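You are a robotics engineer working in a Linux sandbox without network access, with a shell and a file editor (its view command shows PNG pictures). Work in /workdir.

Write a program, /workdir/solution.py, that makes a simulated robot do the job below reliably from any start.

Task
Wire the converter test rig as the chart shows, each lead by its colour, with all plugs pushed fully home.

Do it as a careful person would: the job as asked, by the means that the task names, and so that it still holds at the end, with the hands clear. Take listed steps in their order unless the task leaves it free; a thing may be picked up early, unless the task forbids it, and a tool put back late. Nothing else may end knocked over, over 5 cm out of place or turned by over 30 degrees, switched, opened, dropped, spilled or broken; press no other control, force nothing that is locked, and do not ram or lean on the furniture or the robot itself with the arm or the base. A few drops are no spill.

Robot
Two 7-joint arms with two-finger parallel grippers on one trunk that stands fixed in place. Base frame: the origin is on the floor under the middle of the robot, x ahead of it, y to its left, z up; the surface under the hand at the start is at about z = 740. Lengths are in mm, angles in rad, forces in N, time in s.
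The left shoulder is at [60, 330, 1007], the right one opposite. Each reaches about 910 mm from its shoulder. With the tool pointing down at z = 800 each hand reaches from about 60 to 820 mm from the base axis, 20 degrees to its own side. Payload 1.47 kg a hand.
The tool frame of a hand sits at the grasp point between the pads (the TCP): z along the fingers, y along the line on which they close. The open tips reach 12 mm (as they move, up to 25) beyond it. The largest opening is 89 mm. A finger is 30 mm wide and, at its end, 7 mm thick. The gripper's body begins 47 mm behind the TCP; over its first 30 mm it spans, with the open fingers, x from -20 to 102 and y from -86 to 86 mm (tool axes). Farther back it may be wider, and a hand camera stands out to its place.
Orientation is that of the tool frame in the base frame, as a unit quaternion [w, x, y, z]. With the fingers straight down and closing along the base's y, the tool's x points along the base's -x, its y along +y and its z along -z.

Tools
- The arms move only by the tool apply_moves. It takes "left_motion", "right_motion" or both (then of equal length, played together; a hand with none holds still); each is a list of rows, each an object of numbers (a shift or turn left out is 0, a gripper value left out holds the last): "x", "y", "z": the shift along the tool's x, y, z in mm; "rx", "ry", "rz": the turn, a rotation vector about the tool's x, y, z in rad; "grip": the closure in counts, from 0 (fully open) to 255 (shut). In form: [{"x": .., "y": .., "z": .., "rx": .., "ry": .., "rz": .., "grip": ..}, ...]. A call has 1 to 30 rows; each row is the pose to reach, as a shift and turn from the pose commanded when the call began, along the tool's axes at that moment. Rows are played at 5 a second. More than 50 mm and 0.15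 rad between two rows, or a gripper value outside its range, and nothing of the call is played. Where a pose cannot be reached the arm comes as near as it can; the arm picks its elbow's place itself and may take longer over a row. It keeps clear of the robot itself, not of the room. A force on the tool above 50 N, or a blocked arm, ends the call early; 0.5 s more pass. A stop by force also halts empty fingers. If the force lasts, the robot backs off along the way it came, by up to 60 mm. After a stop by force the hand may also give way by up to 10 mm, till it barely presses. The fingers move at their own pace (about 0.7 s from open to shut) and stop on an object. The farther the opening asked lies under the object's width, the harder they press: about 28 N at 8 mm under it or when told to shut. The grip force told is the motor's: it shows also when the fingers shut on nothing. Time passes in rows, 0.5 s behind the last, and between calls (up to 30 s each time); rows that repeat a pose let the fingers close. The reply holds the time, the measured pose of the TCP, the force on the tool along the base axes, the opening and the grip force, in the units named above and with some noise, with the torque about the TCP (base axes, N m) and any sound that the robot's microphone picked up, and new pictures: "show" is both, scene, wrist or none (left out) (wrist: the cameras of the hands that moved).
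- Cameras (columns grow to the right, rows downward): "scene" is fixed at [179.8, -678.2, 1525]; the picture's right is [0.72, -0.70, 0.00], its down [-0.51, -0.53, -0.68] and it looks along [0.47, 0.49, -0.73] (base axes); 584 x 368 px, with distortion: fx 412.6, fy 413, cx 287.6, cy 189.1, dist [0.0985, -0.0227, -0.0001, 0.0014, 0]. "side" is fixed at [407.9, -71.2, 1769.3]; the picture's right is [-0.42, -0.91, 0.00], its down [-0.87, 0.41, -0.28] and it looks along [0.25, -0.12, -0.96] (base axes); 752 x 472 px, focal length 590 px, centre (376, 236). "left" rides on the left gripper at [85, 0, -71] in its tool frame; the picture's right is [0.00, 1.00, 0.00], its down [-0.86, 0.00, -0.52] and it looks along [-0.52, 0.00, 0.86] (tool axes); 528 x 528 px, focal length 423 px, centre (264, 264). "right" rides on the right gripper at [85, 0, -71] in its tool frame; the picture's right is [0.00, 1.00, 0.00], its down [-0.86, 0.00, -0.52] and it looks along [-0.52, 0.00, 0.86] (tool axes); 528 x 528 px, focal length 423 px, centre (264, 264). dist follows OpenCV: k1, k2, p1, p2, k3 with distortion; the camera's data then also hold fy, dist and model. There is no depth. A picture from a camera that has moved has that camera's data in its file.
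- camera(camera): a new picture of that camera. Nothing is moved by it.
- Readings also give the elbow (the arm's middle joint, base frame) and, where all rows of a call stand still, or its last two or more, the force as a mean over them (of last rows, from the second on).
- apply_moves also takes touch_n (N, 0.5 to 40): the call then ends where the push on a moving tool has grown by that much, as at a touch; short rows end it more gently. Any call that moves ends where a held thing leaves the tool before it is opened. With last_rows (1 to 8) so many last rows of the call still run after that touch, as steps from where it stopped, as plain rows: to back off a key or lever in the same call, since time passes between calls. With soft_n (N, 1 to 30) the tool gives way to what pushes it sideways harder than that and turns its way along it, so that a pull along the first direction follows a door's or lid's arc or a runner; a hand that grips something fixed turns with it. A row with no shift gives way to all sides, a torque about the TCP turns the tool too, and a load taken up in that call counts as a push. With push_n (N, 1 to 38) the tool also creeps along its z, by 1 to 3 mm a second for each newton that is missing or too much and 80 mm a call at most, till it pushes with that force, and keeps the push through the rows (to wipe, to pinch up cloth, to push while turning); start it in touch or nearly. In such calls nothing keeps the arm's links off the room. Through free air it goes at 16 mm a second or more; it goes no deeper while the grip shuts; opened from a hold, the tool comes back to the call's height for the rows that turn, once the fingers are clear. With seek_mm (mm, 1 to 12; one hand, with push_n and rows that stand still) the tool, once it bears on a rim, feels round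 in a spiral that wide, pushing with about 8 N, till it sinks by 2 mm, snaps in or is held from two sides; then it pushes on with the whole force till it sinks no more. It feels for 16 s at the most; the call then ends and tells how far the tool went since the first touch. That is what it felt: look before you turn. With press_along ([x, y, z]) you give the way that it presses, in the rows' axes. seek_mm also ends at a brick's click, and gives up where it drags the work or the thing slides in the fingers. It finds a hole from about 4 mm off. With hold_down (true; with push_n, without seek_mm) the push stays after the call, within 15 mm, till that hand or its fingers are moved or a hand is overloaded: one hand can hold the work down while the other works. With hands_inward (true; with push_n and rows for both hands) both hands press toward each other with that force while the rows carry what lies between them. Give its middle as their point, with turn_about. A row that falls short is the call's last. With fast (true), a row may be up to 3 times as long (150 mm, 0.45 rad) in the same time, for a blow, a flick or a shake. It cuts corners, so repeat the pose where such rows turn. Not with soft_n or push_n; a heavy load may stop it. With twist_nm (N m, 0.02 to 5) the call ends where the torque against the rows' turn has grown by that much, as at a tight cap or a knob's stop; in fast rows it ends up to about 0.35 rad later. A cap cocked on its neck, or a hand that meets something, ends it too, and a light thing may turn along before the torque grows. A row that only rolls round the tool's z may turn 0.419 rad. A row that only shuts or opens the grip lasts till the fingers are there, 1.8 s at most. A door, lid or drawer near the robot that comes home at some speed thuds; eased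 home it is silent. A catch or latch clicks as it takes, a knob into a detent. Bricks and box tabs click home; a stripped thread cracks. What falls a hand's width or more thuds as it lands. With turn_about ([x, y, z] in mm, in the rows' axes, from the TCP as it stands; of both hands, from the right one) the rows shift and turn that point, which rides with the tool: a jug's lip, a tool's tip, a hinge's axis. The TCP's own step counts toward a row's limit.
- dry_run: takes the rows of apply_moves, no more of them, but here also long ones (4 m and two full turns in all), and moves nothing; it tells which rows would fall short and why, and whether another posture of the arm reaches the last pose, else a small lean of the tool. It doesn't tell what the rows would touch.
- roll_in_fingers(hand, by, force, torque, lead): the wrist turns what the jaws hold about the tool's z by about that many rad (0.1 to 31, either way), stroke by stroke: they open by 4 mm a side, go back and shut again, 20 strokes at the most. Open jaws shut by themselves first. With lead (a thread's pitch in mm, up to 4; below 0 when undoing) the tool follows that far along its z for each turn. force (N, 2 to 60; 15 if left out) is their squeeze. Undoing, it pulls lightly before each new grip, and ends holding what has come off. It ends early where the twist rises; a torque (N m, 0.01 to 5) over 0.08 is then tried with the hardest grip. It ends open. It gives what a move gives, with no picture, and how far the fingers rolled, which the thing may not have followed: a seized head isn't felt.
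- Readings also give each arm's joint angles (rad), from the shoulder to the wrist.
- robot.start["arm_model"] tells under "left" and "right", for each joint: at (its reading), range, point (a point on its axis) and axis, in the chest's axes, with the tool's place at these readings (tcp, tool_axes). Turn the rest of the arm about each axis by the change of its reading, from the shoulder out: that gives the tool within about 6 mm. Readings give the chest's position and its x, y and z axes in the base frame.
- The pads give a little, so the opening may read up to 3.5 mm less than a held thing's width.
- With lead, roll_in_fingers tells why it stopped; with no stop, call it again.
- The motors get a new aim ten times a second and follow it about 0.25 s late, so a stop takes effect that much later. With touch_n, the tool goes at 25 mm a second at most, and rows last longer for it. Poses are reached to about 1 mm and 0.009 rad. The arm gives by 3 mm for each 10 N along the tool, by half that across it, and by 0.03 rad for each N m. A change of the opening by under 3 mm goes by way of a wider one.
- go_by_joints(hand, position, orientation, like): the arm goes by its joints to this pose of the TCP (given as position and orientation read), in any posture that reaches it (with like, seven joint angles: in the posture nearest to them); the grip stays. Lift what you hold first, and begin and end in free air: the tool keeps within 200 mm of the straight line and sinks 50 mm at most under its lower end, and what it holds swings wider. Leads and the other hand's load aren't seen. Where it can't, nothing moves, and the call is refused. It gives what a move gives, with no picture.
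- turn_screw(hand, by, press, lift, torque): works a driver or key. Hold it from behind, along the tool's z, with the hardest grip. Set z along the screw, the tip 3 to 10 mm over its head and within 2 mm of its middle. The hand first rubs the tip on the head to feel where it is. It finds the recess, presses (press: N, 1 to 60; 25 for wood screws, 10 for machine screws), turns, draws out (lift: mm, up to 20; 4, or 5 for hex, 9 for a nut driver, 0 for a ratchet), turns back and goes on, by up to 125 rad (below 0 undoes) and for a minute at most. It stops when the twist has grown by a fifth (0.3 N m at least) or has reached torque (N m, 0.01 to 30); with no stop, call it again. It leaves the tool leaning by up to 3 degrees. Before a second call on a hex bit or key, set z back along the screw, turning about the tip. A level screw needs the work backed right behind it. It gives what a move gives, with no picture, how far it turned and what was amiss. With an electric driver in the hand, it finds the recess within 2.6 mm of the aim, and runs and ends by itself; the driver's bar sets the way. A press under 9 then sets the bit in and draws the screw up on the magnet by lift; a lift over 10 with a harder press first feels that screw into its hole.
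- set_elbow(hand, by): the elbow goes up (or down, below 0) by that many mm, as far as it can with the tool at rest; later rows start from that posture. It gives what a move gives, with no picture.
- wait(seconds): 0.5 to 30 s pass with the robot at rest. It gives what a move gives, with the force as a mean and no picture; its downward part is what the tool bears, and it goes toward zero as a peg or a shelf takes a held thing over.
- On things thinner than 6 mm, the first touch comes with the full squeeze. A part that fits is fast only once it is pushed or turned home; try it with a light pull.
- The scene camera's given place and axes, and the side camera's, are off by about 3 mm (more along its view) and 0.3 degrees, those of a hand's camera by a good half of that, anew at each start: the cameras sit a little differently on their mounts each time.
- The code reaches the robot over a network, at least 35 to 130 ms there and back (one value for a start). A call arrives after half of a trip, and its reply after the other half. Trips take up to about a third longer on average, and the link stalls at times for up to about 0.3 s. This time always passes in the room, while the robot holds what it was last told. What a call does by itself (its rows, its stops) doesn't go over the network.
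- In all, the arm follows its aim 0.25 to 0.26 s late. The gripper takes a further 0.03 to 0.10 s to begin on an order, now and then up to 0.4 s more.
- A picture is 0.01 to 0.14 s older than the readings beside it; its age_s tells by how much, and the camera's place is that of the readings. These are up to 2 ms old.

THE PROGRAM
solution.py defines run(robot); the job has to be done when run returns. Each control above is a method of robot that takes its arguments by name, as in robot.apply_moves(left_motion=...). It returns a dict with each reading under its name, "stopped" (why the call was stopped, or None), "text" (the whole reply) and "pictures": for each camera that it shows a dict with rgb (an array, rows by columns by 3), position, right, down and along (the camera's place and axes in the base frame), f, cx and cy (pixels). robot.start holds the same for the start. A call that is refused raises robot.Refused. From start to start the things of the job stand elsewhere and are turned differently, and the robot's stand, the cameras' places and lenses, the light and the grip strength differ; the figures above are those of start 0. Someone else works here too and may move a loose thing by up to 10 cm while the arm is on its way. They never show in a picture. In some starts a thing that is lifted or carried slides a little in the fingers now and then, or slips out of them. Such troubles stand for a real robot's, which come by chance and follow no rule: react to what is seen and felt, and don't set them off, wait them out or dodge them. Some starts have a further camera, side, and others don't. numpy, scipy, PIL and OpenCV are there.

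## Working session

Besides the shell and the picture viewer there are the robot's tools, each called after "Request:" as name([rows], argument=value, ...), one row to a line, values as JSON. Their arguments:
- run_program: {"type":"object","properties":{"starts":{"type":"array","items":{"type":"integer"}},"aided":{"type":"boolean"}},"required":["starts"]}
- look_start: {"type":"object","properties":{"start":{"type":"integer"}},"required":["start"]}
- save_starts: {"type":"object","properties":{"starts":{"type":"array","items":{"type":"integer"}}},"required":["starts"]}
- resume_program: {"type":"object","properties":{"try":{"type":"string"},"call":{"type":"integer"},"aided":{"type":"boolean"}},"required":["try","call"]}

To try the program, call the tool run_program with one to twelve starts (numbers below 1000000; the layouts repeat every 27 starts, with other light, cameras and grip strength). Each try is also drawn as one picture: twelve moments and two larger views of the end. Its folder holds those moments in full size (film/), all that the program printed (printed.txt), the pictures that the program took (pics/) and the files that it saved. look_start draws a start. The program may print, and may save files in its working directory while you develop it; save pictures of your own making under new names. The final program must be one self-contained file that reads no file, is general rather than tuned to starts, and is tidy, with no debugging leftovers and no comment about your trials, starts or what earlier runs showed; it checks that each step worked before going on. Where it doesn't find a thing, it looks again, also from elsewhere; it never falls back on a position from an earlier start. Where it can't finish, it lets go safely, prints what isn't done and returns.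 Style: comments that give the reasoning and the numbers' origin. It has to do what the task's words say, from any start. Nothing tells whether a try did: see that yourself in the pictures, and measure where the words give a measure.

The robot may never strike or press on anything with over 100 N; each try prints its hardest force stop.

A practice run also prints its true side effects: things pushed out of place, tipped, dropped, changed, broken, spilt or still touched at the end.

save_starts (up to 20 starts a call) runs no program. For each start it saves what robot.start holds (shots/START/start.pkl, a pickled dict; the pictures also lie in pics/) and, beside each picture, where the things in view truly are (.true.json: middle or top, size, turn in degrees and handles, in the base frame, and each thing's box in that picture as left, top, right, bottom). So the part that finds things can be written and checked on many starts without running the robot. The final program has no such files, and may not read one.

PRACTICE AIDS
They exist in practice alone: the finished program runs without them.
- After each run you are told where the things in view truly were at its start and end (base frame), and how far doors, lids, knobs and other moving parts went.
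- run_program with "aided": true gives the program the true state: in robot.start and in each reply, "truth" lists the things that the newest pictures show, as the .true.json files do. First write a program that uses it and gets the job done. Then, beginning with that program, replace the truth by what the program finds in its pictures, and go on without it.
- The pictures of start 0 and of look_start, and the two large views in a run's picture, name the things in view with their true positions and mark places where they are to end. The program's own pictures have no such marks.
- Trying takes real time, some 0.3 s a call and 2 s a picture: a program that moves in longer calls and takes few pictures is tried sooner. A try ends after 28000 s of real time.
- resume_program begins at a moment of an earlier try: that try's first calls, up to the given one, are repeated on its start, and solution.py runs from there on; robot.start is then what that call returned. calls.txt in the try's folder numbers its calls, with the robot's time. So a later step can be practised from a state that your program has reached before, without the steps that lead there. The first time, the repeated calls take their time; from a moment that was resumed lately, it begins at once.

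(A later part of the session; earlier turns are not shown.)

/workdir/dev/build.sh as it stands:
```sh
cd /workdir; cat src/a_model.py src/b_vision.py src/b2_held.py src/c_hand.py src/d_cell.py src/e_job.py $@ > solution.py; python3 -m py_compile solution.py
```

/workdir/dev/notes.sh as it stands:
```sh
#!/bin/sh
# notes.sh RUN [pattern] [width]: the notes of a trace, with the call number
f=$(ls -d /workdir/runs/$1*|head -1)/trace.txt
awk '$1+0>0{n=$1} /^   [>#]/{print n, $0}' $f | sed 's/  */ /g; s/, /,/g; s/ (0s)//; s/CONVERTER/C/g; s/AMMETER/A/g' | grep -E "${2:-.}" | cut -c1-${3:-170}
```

Request:
run_program(starts=[7,125])

```text
start 7: the program ran to its end; ended at 508 s after 360 calls; force stops 0; side effects: none; picture: runs/026_start7/film.png
truly, at the start (base frame, mm): red patch lead middle [649.0, 20.0, 751.0]; red banana plug middle [555.0, 1.0, 754.0], turned -94.0 degrees; red banana plug middle [556.0, 41.0, 754.0], turned 90.0 degrees; yellow patch lead middle [532.0, -223.0, 751.0]; yellow banana plug middle [514.0, -129.0, 754.0], turned 176.0 degrees; yellow banana plug middle [554.0, -130.0, 754.0], turned 3.0 degrees; black patch lead middle [650.0, 105.0, 750.0]; black banana plug middle [536.0, 86.0, 754.0], turned -91.0 degrees; black banana plug middle [537.0, 126.0, 754.0], turned 90.0 degrees; green patch lead middle [645.0, -499.0, 751.0]; green banana plug middle [551.0, -519.0, 754.0], turned -97.0 degrees; green banana plug middle [551.0, -479.0, 754.0], turned 95.0 degrees; blue patch lead middle [649.0, -585.0, 751.0]; blue banana plug middle [550.0, -604.0, 754.0], turned -92.0 degrees; blue banana plug middle [550.0, -564.0, 754.0], turned -91.0 degrees; test rig kit board middle [633.0, -240.0, 744.0],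 turned -91.0 degrees
truly, at the end (base frame, mm): red patch lead middle [661.0, -89.0, 840.0]; red banana plug middle [660.0, -70.0, 821.0], turned -8.0 degrees; red banana plug middle [659.0, -167.0, 811.0], turned -62.0 degrees; yellow patch lead middle [727.0, -219.0, 867.0]; yellow banana plug middle [713.0, -266.0, 805.0], turned 79.0 degrees; yellow banana plug middle [658.0, -207.0, 811.0], turned -2.0 degrees; black patch lead middle [644.0, -164.0, 824.0]; black banana plug middle [659.0, -110.0, 821.0], turned 2.0 degrees; black banana plug middle [658.0, -265.0, 805.0], turned -72.0 degrees; green patch lead middle [710.0, -370.0, 869.0]; green banana plug middle [712.0, -316.0, 805.0], turned 25.0 degrees; green banana plug middle [657.0, -373.0, 801.0], turned 7.0 degrees; blue patch lead middle [694.0, -369.0, 874.0]; blue banana plug middle [658.0, -315.0, 805.0], turned 50.0 degrees; blue banana plug middle [657.0, -413.0, 801.0], turned 10.0 degrees; test rig kit board middle [633.0, -240.0, 744.0], turned -91.0 degrees
The yellow plug is in AMMETER COM.
The yellow plug is in CONVERTER IN +.
The green plug is in LOAD 1.
The green plug is in CONVERTER OUT +.
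The black plug is in SUPPLY -.
Going on, although the right arm refused a move: made-up refusal.
The black plug is in CONVERTER IN -.
The red plug is in SUPPLY +.
The red plug is in AMMETER A.
The blue plug is in LOAD 2.
The blue plug is in CONVERTER OUT -.
Going on, although the right arm refused a move: made-up refusal.
All ten plugs are home.

start 125: the program ran to its end; ended at 547 s after 389 calls; force stops 0; side effects: none; picture: runs/026_start125/film.png
truly, at the start (base frame, mm): red patch lead middle [610.0, 79.0, 751.0]; red banana plug middle [516.0, 64.0, 754.0], turned -96.0 degrees; red banana plug middle [518.0, 104.0, 754.0], turned 88.0 degrees; yellow patch lead middle [484.0, -159.0, 751.0]; yellow banana plug middle [469.0, -65.0, 754.0], turned 174.0 degrees; yellow banana plug middle [509.0, -67.0, 754.0], turned 1.0 degrees; black patch lead middle [615.0, 164.0, 750.0]; black banana plug middle [500.0, 150.0, 754.0], turned -94.0 degrees; black banana plug middle [502.0, 189.0, 754.0], turned 88.0 degrees; green patch lead middle [585.0, -440.0, 751.0]; green banana plug middle [491.0, -456.0, 754.0], turned -100.0 degrees; green banana plug middle [493.0, -416.0, 754.0], turned 93.0 degrees; blue patch lead middle [586.0, -525.0, 751.0]; blue banana plug middle [486.0, -541.0, 754.0], turned -94.0 degrees; blue banana plug middle [488.0, -501.0, 754.0], turned -94.0 degrees; converter test rig middle [644.0, -183.0, 783.0], turned -93.0 degrees
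truly, at the end (base frame, mm): red patch lead middle [607.0, -28.0, 839.0]; red banana plug middle [617.0, -12.0, 821.0], turned -16.0 degrees; red banana plug middle [613.0, -108.0, 811.0], turned -59.0 degrees; yellow patch lead middle [681.0, -159.0, 855.0]; yellow banana plug middle [663.0, -209.0, 805.0], turned 49.0 degrees; yellow banana plug middle [611.0, -148.0, 810.0], turned -3.0 degrees; black patch lead middle [599.0, -103.0, 826.0]; black banana plug middle [615.0, -51.0, 821.0], turned -2.0 degrees; black banana plug middle [608.0, -206.0, 805.0], turned -66.0 degrees; green patch lead middle [656.0, -314.0, 869.0]; green banana plug middle [660.0, -259.0, 805.0], turned 23.0 degrees; green banana plug middle [602.0, -314.0, 801.0], turned 4.0 degrees; blue patch lead middle [636.0, -312.0, 879.0]; blue banana plug middle [606.0, -256.0, 805.0], turned 43.0 degrees; blue banana plug middle [600.0, -354.0, 801.0], turned -1.0 degrees; test rig kit board middle [584.0, -180.0, 744.0], turned -93.0 degrees
The yellow plug is in AMMETER COM.
The yellow plug is in CONVERTER IN +.
The green plug has slid in the fingers.
The green plug is in LOAD 1.
Going on, although the right arm refused a move: made-up refusal.
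The green plug is in CONVERTER OUT +.
The black plug is in SUPPLY -.
The black plug has slid in the fingers.
The black plug is in CONVERTER IN -.
SUPPLY +: the left arm refused a move: made-up refusal.
The red plug has slid in the fingers.
The red plug is in SUPPLY +.
The red plug is in AMMETER A.
The blue plug is in LOAD 2.
The blue plug has slid in the fingers.
The blue plug is in CONVERTER OUT -.
All ten plugs are home.
```

```bash
cd /workdir; for r in 026_start7 026_start125; do echo == $r; grep -c REFUSED runs/$r/trace.txt; grep REFUSED runs/$r/trace.txt | grep -v made-up; grep -A1 REFUSED runs/$r/trace.txt | grep -v REFUSED | grep -v '^--' | cut -c1-175 | head -14; done; sh dev/notes.sh 026_start125 "push_home|heights" 260 | head -14;  sh dev/notes.sh 026_start7 "heights" 300; tail -4 runs/026_start7/trace.txt | cut -c1-200
```

```text
== 026_start7
13
46 apply_moves R n=5 t=71.2 p=[516, -144, 847] q=[0.69, 0.21, -0.39, 2.19, 0.5, 0.73, 1.53] e=1286 w=25.5 F=[0.1, 0.0, -0.9]
58 apply_moves R n=7 t=86.5 p=[576, -206, 878] q=[0.67, 0.64, -0.22, 2.54, 0.46, -1.26, 0.13] e=1210 w=12.5 F=[0.2, -0.9, -0.3]
60 apply_moves R n=7 t=89.6 p=[636, -207, 878] q=[0.61, 0.7, -0.25, 2.36, 0.4, -1.14, 0.1] e=1198 w=12.5 F=[-0.6, 0.9, 0.0]
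106 apply_moves R n=9 t=157.8 p=[572, -316, 860] q=[-0.2, 0.74, -0.05, 2.51, -0.57, -1.45, 0.02] e=1189 w=24.0 F=[0.2, 0.3, -0.3]
119 apply_moves R n=4 t=174.0 p=[571, -436, 844] q=[-0.18, 0.2, -0.01, 2.29, -0.2, 0.37, -0.17] e=1281 w=12.4 F=[0.4, 0.2, 0.3]
137 apply_moves R n=7 t=198.5 p=[552, -428, 906] q=[-0.23, 0.04, -0.07, 2.7, -0.3, -0.47, 0.03] e=1295 w=23.9 F=[0.5, -0.3, 0.1]
142 apply_moves R n=10 t=206.2 p=[507, -553, 957] q=[-0.27, -0.1, -0.19, 2.31, 0.02, 0.59, -0.12] e=1302 w=89.0 F=[0.9, -0.1, -0.1]
189 apply_moves R n=7 t=270.8 p=[637, -110, 887] q=[0.68, 0.72, -0.05, 2.16, 0.7, -1.09, -0.14] e=1191 w=12.7 F=[-0.2, -0.3, -0.2]
   # Going on, although the right arm refused a move: made-up refusal.
240 apply_moves R n=8 t=338.7 p=[568, -37, 847] q=[0.46, 0.7, 0.03, 1.36, 0.1, 1.31, 0.45] e=1197 w=24.1 F=[0.3, -0.2, 0.1]
315 apply_moves R n=5 t=434.4 p=[568, -475, 852] q=[-0.61, 0.22, 0.25, 2.54, -0.25, -0.3, -0.38] e=1280 w=12.1 F=[0.2, -0.2, -0.7]
350 apply_moves R n=6 t=480.1 p=[574, -418, 854] q=[-0.19, 0.22, 0.01, 2.61, -0.02, -0.45, -0.4] e=1278 w=12.5 F=[0.2, 0.6, -0.5]
   # Going on, although the right arm refused a move: made-up refusal.
== 026_start125
15
54 apply_moves L n=3 t=78.8 p=[527, -144, 876] q=[1.17, 1.05, 0.01, 1.44, 1.37, -1.1, -0.66] e=1108 w=12.6 F=[0.7, 0.2, -1.1]
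69 apply_moves L n=6 t=99.7 p=[504, -99, 895] q=[0.97, 0.62, 0.17, 2.03, 1.12, -0.87, -0.48] e=1216 w=24.3 F=[-0.4, 0.2, -0.4]
71 apply_moves L n=7 t=102.6 p=[492, -56, 925] q=[0.03, 0.52, 0.95, 1.73, 2.4, -0.55, -2.41] e=1249 w=24.3 F=[-0.2, -1.1, 0.2]
95 apply_moves R n=12 t=141.7 p=[641, -215, 872] q=[0.03, 0.69, 0.09, 2.36, -0.19, -1.18, -0.04] e=1198 w=12.7 F=[-0.5, -1.4, -0.3]
119 apply_moves R n=4 t=174.3 p=[510, -391, 835] q=[-0.14, 0.12, 0.02, 2.34, -0.05, 0.62, -0.18] e=1293 w=12.3 F=[0.1, 0.5, -0.2]
142 apply_moves R n=5 t=202.1 p=[507, -326, 856] q=[-0.08, 0.57, -0.04, 2.82, -0.23, -1.46, -0.05] e=1224 w=24.2 F=[-0.3, 0.3, 0.2]
   # Going on, although the right arm refused a move: made-up refusal.
193 apply_moves R n=6 t=269.3 p=[522, -12, 873] q=[1.17, 0.58, -0.19, 2.28, 1.04, -0.86, 0.1] e=1223 w=11.7 F=[0.0, 0.0, -0.4]
196 apply_moves R n=6 t=273.5 p=[589, -50, 884] q=[0.89, 0.8, -0.04, 2.07, 0.97, -1.17, -0.22] e=1175 w=11.7 F=[-0.8, 0.3, -0.5]
   # SUPPLY +: the left arm refused a move: made-up refusal.
324 apply_moves L n=13 t=440.6 p=[493, -6, 899] q=[1.01, 0.74, 0.16, 1.82, 1.62, -1.2, -0.62] e=1186 w=23.8 F=[-0.5, -0.4, -0.2]
355 apply_moves R n=5 t=483.2 p=[506, -366, 857] q=[-0.24, 0.59, -0.06, 2.8, -0.39, -1.46, -0.08] e=1220 w=23.9 F=[-0.8, -0.7, 0.4]
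376 apply_moves R n=7 t=509.6 p=[522, -252, 869] q=[0.38, 0.63, 0.01, 2.72, 0.42, -1.5, 0.08] e=1212 w=11.9 F=[0.6, 0.4, 0.3]
397 apply_moves R n=10 t=534.0 p=[485, -315, 918] q=[0.17, 0.25, -0.14, 2.99, -0.0, -1.32, 0.04] e=1280 w=24.0 F=[-0.3, 0.1, 0.2]
67 > push_home -1.0 ['snap'] (13s)
107 > push_home -0.8 ['snap'] (16s)
142 > push_home 0.0 ['snap'] (16s)
177 > push_home 0.0 ['snap'] (19s)
208 > push_home 0.0 ['snap'] (15s)
247 > push_home -0.2 ['snap'] (16s)
288 > push_home -0.8 ['snap'] (25s)
322 > push_home -0.8 ['snap'] (32s)
355 > push_home -0.8 ['snap'] (17s)
395 > push_home 0.2 ['snap'] (18s)
402 > heights {SUPPLY +:-0.5,SUPPLY -:0.2,A A:-0.5,A COM:-1.0,C IN +:-0.8,C IN -:-0.5,C OUT +:-0.4,C OUT -:-0.2,LOAD 1:-0.2,LOAD 2:-1.0} (11s)
372 > heights {SUPPLY +:-0.5,SUPPLY -:-0.2,A A:-0.5,A COM:-1.9,C IN +:-1.0,C IN -:-1.0,C OUT +:-0.5,C OUT -:-0.6,LOAD 1:-0.4,LOAD 2:-1.8} (9s)
   > check [[], False]  (9s)
373 go_by_joints REFUSED made-up refusal [0.03, -0.52, 0.03, 2.73, -0.0, 0.36, -0.0] [476.0, -305.0, 977.0]
   # Going on, although the right arm refused a move: made-up refusal.
   # All ten plugs are home.
```

```bash
cd /workdir; sh dev/build.sh; cp solution.py dev/final_027.py; md5sum solution.py; grep -nE "#.*\b(trial|trials|starts?|runs?|earlier|debug|TODO|practice|tested?|truth)\b" solution.py | cut -c1-170; grep -nE "open\(|pickle|truth|imwrite|import " solution.py | cut -c1-140; python3 -m pyflakes solution.py 2>&1 | head; cat src/b2_held.py
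```

```text
7a241d1114d2182b04fa855d38e20840  solution.py
24:# board under the middle of the front row of sockets; x runs to the back of the
557:    # The search starts from whatever is as thick as a body or as a pin.
1212:# level hand comes too near the table; over 20 the cable runs into the camera.  The
11:import collections
12:import contextlib
13:import itertools
15:import cv2
16:import numpy as np
17:from scipy.optimize import least_squares
18:from scipy.spatial.transform import Rotation
python3.13: No module named pyflakes


def landmarks(view, plug):
    """Parts of a plug's outline as seen from behind, each as (pixels, normals): the
    shoulder's rim, the back with its tail, the end of the pin, the body's flanks."""
    sight = unit(plug.middle - view.place)
    aside = unit(np.cross(plug.axis, sight))
    nearer = np.cross(plug.axis, aside)

    def arc(along, radius, angles, first=nearer):
        cos, sin, _ = heading(np.ravel(angles)).T[..., None]
        return plug.at(along) + radius * (cos * first + sin * aside), cos * aside - sin * first

    def flanks(alongs, radii):
        points = plug.middle + np.outer(alongs, plug.axis)
        sides = [points + side * np.outer(np.broadcast_to(radii, len(alongs)), aside) for side in (-1, 1)]
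        return np.vstack(sides), np.vstack([np.gradient(side, axis=0) for side in sides])

    both, tail = np.array([[-1], [1]]), (-26, -24.5, -23)
    parts = ([arc(SHOULDER, BODY_RADIUS, np.arange(-60, 61, 7.5))],
             [arc(BODY_END, BODY_RADIUS, np.arange(-45, 46, 15.0)), arc(BODY_END, BODY_RADIUS, both * (115, 125, 135)),
              arc(TAIL_END, TAIL_RADII[1], both * (90, 105, 120, 130)),
              flanks(tail, np.interp(tail, (TAIL_END, BODY_END), TAIL_RADII[::-1]))],
             [arc(PIN_BALL, PIN_RADIUS, np.arange(-75, 76, 15.0), np.cross(sight, aside)),
              flanks((24, 25, 26), PIN_RADIUS)],
             [flanks(np.linspace(BODY_END + 2, SHOULDER - 2, 8), BODY_RADIUS)])
    found = []
    for part in parts:
        points, tangents = (np.vstack(column) for column in zip(*part))
        pixels = view.project(points)
        found.append((pixels, unit(view.project(points + 0.1 * unit(tangents)) - pixels)[:, ::-1] * (1, -1)))
    return found


def edge_fit(view, pixels, normals, shifts):
    """How well a curve lies on edges at each of some shifts, 0 to 1.  Edges serve
    where colour does not: between the pads, and yellow on the yellow ammeter."""
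    if "slopes" not in view.maps:
        image = cv2.GaussianBlur(view.log, (0, 0), 0.7)
        view.maps["slopes"] = [cv2.Sobel(image, cv2.CV_32F, *order) / 8 for order in ((1, 0), (0, 1))]
    across, down = (sample_pixels(slope, pixels + shifts[:, None]) for slope in view.maps["slopes"])
    normal = np.linalg.norm(across * normals[:, :1] + down * normals[:, 1:], axis=2)
    tangent = np.linalg.norm(across * normals[:, 1:] - down * normals[:, :1], axis=2)
    strength = np.maximum(normal - tangent, 0)
    return (strength / (strength + 0.08)).mean(1)


def fit_held(views, held, doubt):
    """Where a plug last known as `held`, give or take doubt mm, lies in the fingers:
    (plug, pixels of rim, back and tip), or None.  Print behind the pin can pass for
    the pin, so over the rig it takes several pictures: only the plug stays put in them."""
    view = views[0]
    place, axes = view.tool_pose()
    grid, expected = pixel_grid(5, 24, 0.25), np.zeros(2)
    marks, fits = [], []
    for k, (pixels, normals) in enumerate(landmarks(view, held.moved(place, axes))[:3]):
        shifts = grid + expected
        fit = np.min([edge_fit(v, pixels, normals, shifts) for v in views], axis=0)
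        if k == 2:  # the pin shows only beyond the rim, and by 30 px at the most
            beyond = (pixels.mean(0) + shifts - marks[0])[:, 1]
            fit *= (beyond > 3) & (beyond < 30)
        best = np.argmax(fit - 0.005 * np.linalg.norm((shifts - expected) * (2, 1), axis=1))
        marks.append(pixels.mean(0) + shifts[best])
        fits.append(fit[best])
        if k == 0:
            expected = shifts[best]
    if min(fits[:2]) < 0.35:
        return None
    weights = np.array([3.0, 1.0, 3.0 * (fits[2] > 0.35)])[:, None]  # the back is good to 1 px, the others to a third

    def posed(x):
        return Plug(held.middle + x[:3], held.axis + x[3:] / 15)

    def misfit(x):
        now = [pixels.mean(0) for pixels, _ in landmarks(view, posed(x).moved(place, axes))[:3]]
        # A picture hardly tells depth: 1 px of error would pass for 2 mm of it.  So that is held fast.
        deeper = x[:3] @ unit(held.middle - CAMERA_PLACE)
        return np.r_[(weights * np.subtract(now, marks)).ravel(), x / doubt, 2 * deeper]

    return posed(least_squares(misfit, np.zeros(6), loss="soft_l1").x), np.array(marks)


def ring_round_plug(view, rig, name):
    """Middle of a ring whose back a plug hides, from the front of its outer edge."""
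    socket = rig.socket(name)
    spokes = heading(bearing(view.place - socket) + np.arange(-110, 111, 5.0))
    middles = socket + np.pad(pixel_grid(3, 3, 0.2), ((0, 0), (0, 1)))  # the camera's place is good to 2 mm
    inside, outside = (view.sample(view.log, middles[:, None] + (RING_OUTER + d) * spokes)[..., 1] for d in (-0.4, 0.4))
    rise = np.maximum(outside - inside, 0)
    fit = (rise / (rise + 0.15)).mean(1)
    return middles[fit.argmax()] if fit.max() > 0.5 else socket


def standing_height(view, rig, name, colour):
    """How far a plug's shoulder stands above a socket's panel: EMPTY if the hole
    shows, None if neither the hole nor a plug of that colour does."""
    if ring_map(view, rig, name, 2).max() > 0.75:  # with a plug in it, a ring matches by 0.66 at the most
        return EMPTY
    socket = ring_round_plug(view, rig, name)
    shifts, best = pixel_grid(2, 0, 0.5), (0.0, 0.0)  # the cable cants a plug by a pixel or two
    for height in np.arange(-2, PIN_LENGTH, 0.25):
        plug = standing_plug(socket, height)
        rim, back, _, flanks = (edge_fit(view, *part, shifts) for part in landmarks(view, plug))
        best = max(best, ((0.3 * rim + 0.45 * back + 0.25 * flanks).max(), height))
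    fit, height = best
    body = standing_plug(socket, height).spine()[3:8]
    # A standing plug fits by 0.65, yellow on the yellow ammeter by 0.5, the panel's print by 0.35.
    return height if fit > 0.45 and view.sample(view.likeness(colour), body).mean() > 0.5 else None
```

Request:
run_program(starts=[1000,1005,1010,1015,1020,1025])

```text
start 1000: the program ran to its end; ended at 550 s after 396 calls; force stops 0; side effects: none; picture: runs/027_start1000/film.png
truly, at the start (base frame, mm): red patch lead middle [641.0, 12.0, 751.0]; red banana plug middle [546.0, -3.0, 754.0], turned -96.0 degrees; red banana plug middle [548.0, 37.0, 754.0], turned 88.0 degrees; yellow patch lead middle [513.0, -225.0, 751.0]; yellow banana plug middle [499.0, -131.0, 754.0], turned 174.0 degrees; yellow banana plug middle [539.0, -133.0, 754.0], turned 0.0 degrees; black patch lead middle [645.0, 97.0, 750.0]; black banana plug middle [531.0, 83.0, 754.0], turned -94.0 degrees; black banana plug middle [533.0, 123.0, 754.0], turned 87.0 degrees; green patch lead middle [613.0, -507.0, 751.0]; green banana plug middle [518.0, -522.0, 754.0], turned -100.0 degrees; green banana plug middle [521.0, -482.0, 754.0], turned 92.0 degrees; blue patch lead middle [614.0, -592.0, 751.0]; blue banana plug middle [514.0, -607.0, 754.0], turned -94.0 degrees; blue banana plug middle [516.0, -567.0, 754.0], turned -94.0 degrees; test rig kit board middle [613.0, -247.0, 744.0], turned -93.0 degrees
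truly, at the end (base frame, mm): red patch lead middle [647.0, -98.0, 840.0]; red banana plug middle [647.0, -78.0, 821.0], turned -10.0 degrees; red banana plug middle [642.0, -175.0, 811.0], turned -68.0 degrees; yellow patch lead middle [694.0, -242.0, 890.0]; yellow banana plug middle [691.0, -276.0, 805.0], turned 74.0 degrees; yellow banana plug middle [640.0, -215.0, 811.0], turned 1.0 degrees; black patch lead middle [625.0, -166.0, 820.0]; black banana plug middle [645.0, -118.0, 821.0], turned 10.0 degrees; black banana plug middle [637.0, -273.0, 805.0], turned -73.0 degrees; green patch lead middle [686.0, -380.0, 867.0]; green banana plug middle [689.0, -326.0, 805.0], turned 20.0 degrees; green banana plug middle [631.0, -381.0, 801.0], turned 16.0 degrees; blue patch lead middle [667.0, -379.0, 876.0]; blue banana plug middle [634.0, -323.0, 805.0], turned 54.0 degrees; blue banana plug middle [629.0, -421.0, 801.0], turned 5.0 degrees; test rig kit board middle [613.0, -247.0, 744.0], turned -93.0 degrees
AMMETER COM: the right hand stopped on its way: stopped (right hand): the held thing left the tool.
The yellow plug is in AMMETER COM.
The yellow plug is in CONVERTER IN +.
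The green plug is in LOAD 1.
The green plug is in CONVERTER OUT +.
SUPPLY -: the right hand stopped on its way: stopped (right hand): the held thing left the tool.
The black plug is in SUPPLY -.
The black plug is in CONVERTER IN -.
The red plug is in SUPPLY +.
The red plug is in AMMETER A.
The blue plug is in LOAD 2.
The blue plug is in CONVERTER OUT -.
All ten plugs are home.

start 1005: the program ran to its end; ended at 545 s after 367 calls; force stops 0; side effects: none; picture: runs/027_start1005/film.png
truly, at the start (base frame, mm): red patch lead middle [680.0, 17.0, 751.0]; red banana plug middle [585.0, 4.0, 754.0], turned -97.0 degrees; red banana plug middle [588.0, 44.0, 754.0], turned 87.0 degrees; yellow patch lead middle [548.0, -218.0, 751.0]; yellow banana plug middle [536.0, -123.0, 754.0], turned 173.0 degrees; yellow banana plug middle [575.0, -126.0, 754.0], turned -1.0 degrees; black patch lead middle [686.0, 102.0, 750.0]; black banana plug middle [571.0, 90.0, 754.0], turned -95.0 degrees; black banana plug middle [574.0, 130.0, 754.0], turned 86.0 degrees; green patch lead middle [644.0, -501.0, 751.0]; green banana plug middle [549.0, -515.0, 754.0], turned -101.0 degrees; green banana plug middle [551.0, -475.0, 754.0], turned 91.0 degrees; blue patch lead middle [643.0, -586.0, 751.0]; blue banana plug middle [543.0, -600.0, 754.0], turned -95.0 degrees; blue banana plug middle [546.0, -560.0, 754.0], turned -95.0 degrees; test rig kit board middle [648.0, -241.0, 744.0], turned -94.0 degrees
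truly, at the end (base frame, mm): red patch lead middle [705.0, -123.0, 889.0]; red banana plug middle [685.0, -73.0, 821.0], turned -10.0 degrees; red banana plug middle [678.0, -170.0, 811.0], turned -66.0 degrees; yellow patch lead middle [729.0, -237.0, 890.0]; yellow banana plug middle [726.0, -272.0, 805.0], turned 70.0 degrees; yellow banana plug middle [675.0, -210.0, 811.0], turned 1.0 degrees; black patch lead middle [660.0, -162.0, 819.0]; black banana plug middle [682.0, -113.0, 821.0], turned -2.0 degrees; black banana plug middle [671.0, -268.0, 805.0], turned -63.0 degrees; green patch lead middle [716.0, -375.0, 871.0]; green banana plug middle [722.0, -322.0, 805.0], turned 20.0 degrees; green banana plug middle [664.0, -376.0, 801.0], turned 0.0 degrees; blue patch lead middle [699.0, -374.0, 877.0]; blue banana plug middle [668.0, -318.0, 805.0], turned 45.0 degrees; blue banana plug middle [661.0, -415.0, 801.0], turned 3.0 degrees; test rig kit board middle [648.0, -241.0, 744.0], turned -94.0 degrees
The yellow plug is in AMMETER COM.
The yellow plug is in CONVERTER IN +.
The green plug is in LOAD 1.
The green plug is in CONVERTER OUT +.
The black plug is in SUPPLY -.
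The black plug is in CONVERTER IN -.
The red plug is in SUPPLY +.
The red plug is in AMMETER A.
The blue plug is in LOAD 2.
The blue plug is in CONVERTER OUT -.
All ten plugs are home.

start 1010: the program ran to its end; ended at 537 s after 368 calls; force stops 0; side effects: none; picture: runs/027_start1010/film.png
truly, at the start (base frame, mm): red patch lead middle [713.0, -30.0, 751.0]; red banana plug middle [619.0, -47.0, 754.0], turned -95.0 degrees; red banana plug middle [620.0, -7.0, 754.0], turned 89.0 degrees; yellow patch lead middle [593.0, -271.0, 751.0]; yellow banana plug middle [576.0, -177.0, 754.0], turned 175.0 degrees; yellow banana plug middle [616.0, -178.0, 754.0], turned 2.0 degrees; black patch lead middle [716.0, 55.0, 750.0]; black banana plug middle [601.0, 38.0, 754.0], turned -92.0 degrees; black banana plug middle [602.0, 78.0, 754.0], turned 89.0 degrees; green patch lead middle [701.0, -549.0, 751.0]; green banana plug middle [607.0, -567.0, 754.0], turned -98.0 degrees; green banana plug middle [608.0, -527.0, 754.0], turned 94.0 degrees; blue patch lead middle [704.0, -634.0, 751.0]; blue banana plug middle [605.0, -652.0, 754.0], turned -93.0 degrees; blue banana plug middle [606.0, -612.0, 754.0], turned -92.0 degrees
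truly, at the end (base frame, mm): red patch lead middle [725.0, -140.0, 841.0]; red banana plug middle [722.0, -120.0, 821.0], turned -10.0 degrees; red banana plug middle [720.0, -217.0, 811.0], turned -71.0 degrees; yellow patch lead middle [778.0, -279.0, 886.0]; yellow banana plug middle [773.0, -316.0, 805.0], turned 73.0 degrees; yellow banana plug middle [719.0, -257.0, 811.0], turned -3.0 degrees; black patch lead middle [705.0, -206.0, 822.0]; black banana plug middle [722.0, -160.0, 821.0], turned 2.0 degrees; black banana plug middle [718.0, -315.0, 805.0], turned -75.0 degrees; green patch lead middle [769.0, -421.0, 868.0]; green banana plug middle [772.0, -366.0, 805.0], turned 27.0 degrees; green banana plug middle [715.0, -423.0, 801.0], turned 12.0 degrees; blue patch lead middle [752.0, -420.0, 874.0]; blue banana plug middle [717.0, -365.0, 805.0], turned 62.0 degrees; blue banana plug middle [714.0, -463.0, 801.0], turned 10.0 degrees; test rig kit board middle [693.0, -289.0, 744.0], turned -91.0 degrees
The yellow plug is in AMMETER COM.
The yellow plug is in CONVERTER IN +.
The green plug is in LOAD 1.
The green plug is in CONVERTER OUT +.
The black plug is in SUPPLY -.
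The black plug is in CONVERTER IN -.
The red plug is in SUPPLY +.
The red plug is in AMMETER A.
The blue plug is in LOAD 2.
The blue plug is in CONVERTER OUT -.
All ten plugs are home.

start 1015: the program ran to its end; ended at 521 s after 372 calls; force stops 0; side effects: none; picture: runs/027_start1015/film.png
truly, at the start (base frame, mm): red patch lead middle [666.0, 111.0, 751.0]; red banana plug middle [573.0, 88.0, 754.0], turned -91.0 degrees; red banana plug middle [572.0, 128.0, 754.0], turned 93.0 degrees; yellow patch lead middle [559.0, -137.0, 751.0]; yellow banana plug middle [537.0, -44.0, 754.0], turned 178.0 degrees; yellow banana plug middle [577.0, -43.0, 754.0], turned 5.0 degrees; black patch lead middle [663.0, 196.0, 750.0]; black banana plug middle [550.0, 172.0, 754.0], turned -89.0 degrees; black banana plug middle [549.0, 212.0, 754.0], turned 92.0 degrees; green patch lead middle [682.0, -408.0, 751.0]; green banana plug middle [589.0, -432.0, 754.0], turned -95.0 degrees; green banana plug middle [588.0, -392.0, 754.0], turned 97.0 degrees; blue patch lead middle [690.0, -493.0, 751.0]; blue banana plug middle [592.0, -517.0, 754.0], turned -90.0 degrees; blue banana plug middle [591.0, -477.0, 754.0], turned -89.0 degrees; test rig kit board middle [660.0, -149.0, 744.0], turned -88.0 degrees
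truly, at the end (base frame, mm): red patch lead middle [674.0, 5.0, 843.0]; red banana plug middle [680.0, 21.0, 821.0], turned -11.0 degrees; red banana plug middle [683.0, -76.0, 811.0], turned -56.0 degrees; yellow patch lead middle [750.0, -126.0, 876.0]; yellow banana plug middle [741.0, -172.0, 805.0], turned 58.0 degrees; yellow banana plug middle [684.0, -116.0, 811.0], turned -5.0 degrees; black patch lead middle [663.0, -69.0, 818.0]; black banana plug middle [681.0, -19.0, 821.0], turned -2.0 degrees; black banana plug middle [686.0, -174.0, 805.0], turned -35.0 degrees; green patch lead middle [742.0, -276.0, 871.0]; green banana plug middle [743.0, -222.0, 805.0], turned 30.0 degrees; green banana plug middle [690.0, -282.0, 801.0], turned 10.0 degrees; blue patch lead middle [724.0, -276.0, 878.0]; blue banana plug middle [688.0, -224.0, 805.0], turned 55.0 degrees; blue banana plug middle [691.0, -322.0, 801.0], turned 15.0 degrees
The yellow plug is in AMMETER COM.
The yellow plug is in CONVERTER IN +.
The green plug is in LOAD 1.
The green plug is in CONVERTER OUT +.
The black plug is in SUPPLY -.
The black plug is in CONVERTER IN -.
The red plug is in SUPPLY +.
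The red plug is in AMMETER A.
The blue plug is in LOAD 2.
The blue plug is in CONVERTER OUT -.
All ten plugs are home.

start 1020: the program ran to its end; ended at 554 s after 402 calls; force stops 0; side effects: none; picture: runs/027_start1020/film.png
truly, at the start (base frame, mm): red patch lead middle [628.0, 33.0, 751.0]; red banana plug middle [537.0, 5.0, 754.0], turned -88.0 degrees; red banana plug middle [533.0, 45.0, 754.0], turned 96.0 degrees; yellow patch lead middle [535.0, -220.0, 751.0]; yellow banana plug middle [508.0, -128.0, 754.0], turned -178.0 degrees; yellow banana plug middle [548.0, -125.0, 754.0], turned 8.0 degrees; black patch lead middle [621.0, 118.0, 750.0]; black banana plug middle [510.0, 88.0, 754.0], turned -86.0 degrees; black banana plug middle [506.0, 128.0, 754.0], turned 95.0 degrees; green patch lead middle [674.0, -484.0, 751.0]; green banana plug middle [582.0, -513.0, 754.0], turned -92.0 degrees; green banana plug middle [579.0, -473.0, 754.0], turned 100.0 degrees; blue patch lead middle [686.0, -568.0, 751.0]; blue banana plug middle [590.0, -597.0, 754.0], turned -86.0 degrees; blue banana plug middle [586.0, -557.0, 754.0], turned -86.0 degrees
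truly, at the end (base frame, mm): red patch lead middle [657.0, -80.0, 840.0]; red banana plug middle [647.0, -55.0, 821.0], turned -96.0 degrees; red banana plug middle [656.0, -152.0, 811.0], turned -28.0 degrees; yellow patch lead middle [719.0, -209.0, 888.0]; yellow banana plug middle [719.0, -245.0, 805.0], turned 75.0 degrees; yellow banana plug middle [659.0, -192.0, 811.0], turned 12.0 degrees; black patch lead middle [640.0, -144.0, 822.0]; black banana plug middle [651.0, -95.0, 821.0], turned 10.0 degrees; black banana plug middle [664.0, -249.0, 805.0], turned -64.0 degrees; green patch lead middle [727.0, -349.0, 869.0]; green banana plug middle [724.0, -295.0, 805.0], turned 33.0 degrees; green banana plug middle [674.0, -357.0, 801.0], turned 13.0 degrees; blue patch lead middle [711.0, -350.0, 874.0]; blue banana plug middle [669.0, -299.0, 805.0], turned 53.0 degrees; blue banana plug middle [677.0, -397.0, 801.0], turned 19.0 degrees; test rig kit board middle [637.0, -227.0, 744.0], turned -85.0 degrees
The yellow plug is in AMMETER COM.
The yellow plug is in CONVERTER IN +.
The green plug is in LOAD 1.
The green plug is in CONVERTER OUT +.
The black plug is in SUPPLY -.
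The black plug is in CONVERTER IN -.
SUPPLY +: the right hand stopped on its way: stopped (right hand): the held thing left the tool.
The red plug has slid in the fingers.
The red plug is in SUPPLY +.
The red plug is in AMMETER A.
The blue plug is in LOAD 2.
The blue plug is in CONVERTER OUT -.
All ten plugs are home.

start 1025: the program ran to its end; ended at 552 s after 387 calls; force stops 0; side effects: none; picture: runs/027_start1025/film.png
truly, at the start (base frame, mm): red patch lead middle [694.0, 49.0, 751.0]; red banana plug middle [600.0, 31.0, 754.0], turned -94.0 degrees; red banana plug middle [601.0, 71.0, 754.0], turned 90.0 degrees; yellow patch lead middle [576.0, -193.0, 751.0]; yellow banana plug middle [558.0, -99.0, 754.0], turned 176.0 degrees; yellow banana plug middle [598.0, -100.0, 754.0], turned 3.0 degrees; black patch lead middle [696.0, 134.0, 750.0]; black banana plug middle [581.0, 116.0, 754.0], turned -92.0 degrees; black banana plug middle [582.0, 156.0, 754.0], turned 90.0 degrees; green patch lead middle [686.0, -470.0, 751.0]; green banana plug middle [592.0, -489.0, 754.0], turned -98.0 degrees; green banana plug middle [593.0, -449.0, 754.0], turned 94.0 degrees; blue patch lead middle [690.0, -555.0, 751.0]; blue banana plug middle [591.0, -574.0, 754.0], turned -92.0 degrees; blue banana plug middle [592.0, -534.0, 754.0], turned -92.0 degrees; test rig kit board middle [676.0, -210.0, 744.0], turned -91.0 degrees
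truly, at the end (base frame, mm): red patch lead middle [695.0, -60.0, 839.0]; red banana plug middle [704.0, -41.0, 821.0], turned 2.0 degrees; red banana plug middle [702.0, -138.0, 811.0], turned -61.0 degrees; yellow patch lead middle [757.0, -202.0, 890.0]; yellow banana plug middle [756.0, -237.0, 805.0], turned 74.0 degrees; yellow banana plug middle [702.0, -178.0, 811.0], turned 5.0 degrees; black patch lead middle [683.0, -131.0, 818.0]; black banana plug middle [703.0, -81.0, 820.0], turned 1.0 degrees; black banana plug middle [701.0, -236.0, 805.0], turned -48.0 degrees; green patch lead middle [752.0, -341.0, 870.0]; green banana plug middle [755.0, -287.0, 805.0], turned 25.0 degrees; green banana plug middle [699.0, -344.0, 801.0], turned 5.0 degrees; blue patch lead middle [735.0, -340.0, 877.0]; blue banana plug middle [701.0, -286.0, 805.0], turned 47.0 degrees; blue banana plug middle [699.0, -384.0, 801.0], turned 7.0 degrees
The yellow plug is in AMMETER COM.
The yellow plug is in CONVERTER IN +.
The green plug is in LOAD 1.
The green plug is in CONVERTER OUT +.
The black plug is in SUPPLY -.
The black plug is in CONVERTER IN -.
The red plug has slid in the fingers.
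The red plug is in SUPPLY +.
AMMETER A: the left hand stopped on its way: stopped (left hand): the held thing left the tool.
The red plug is in AMMETER A.
The blue plug is in LOAD 2.
The blue plug is in CONVERTER OUT -.
All ten plugs are home.
```

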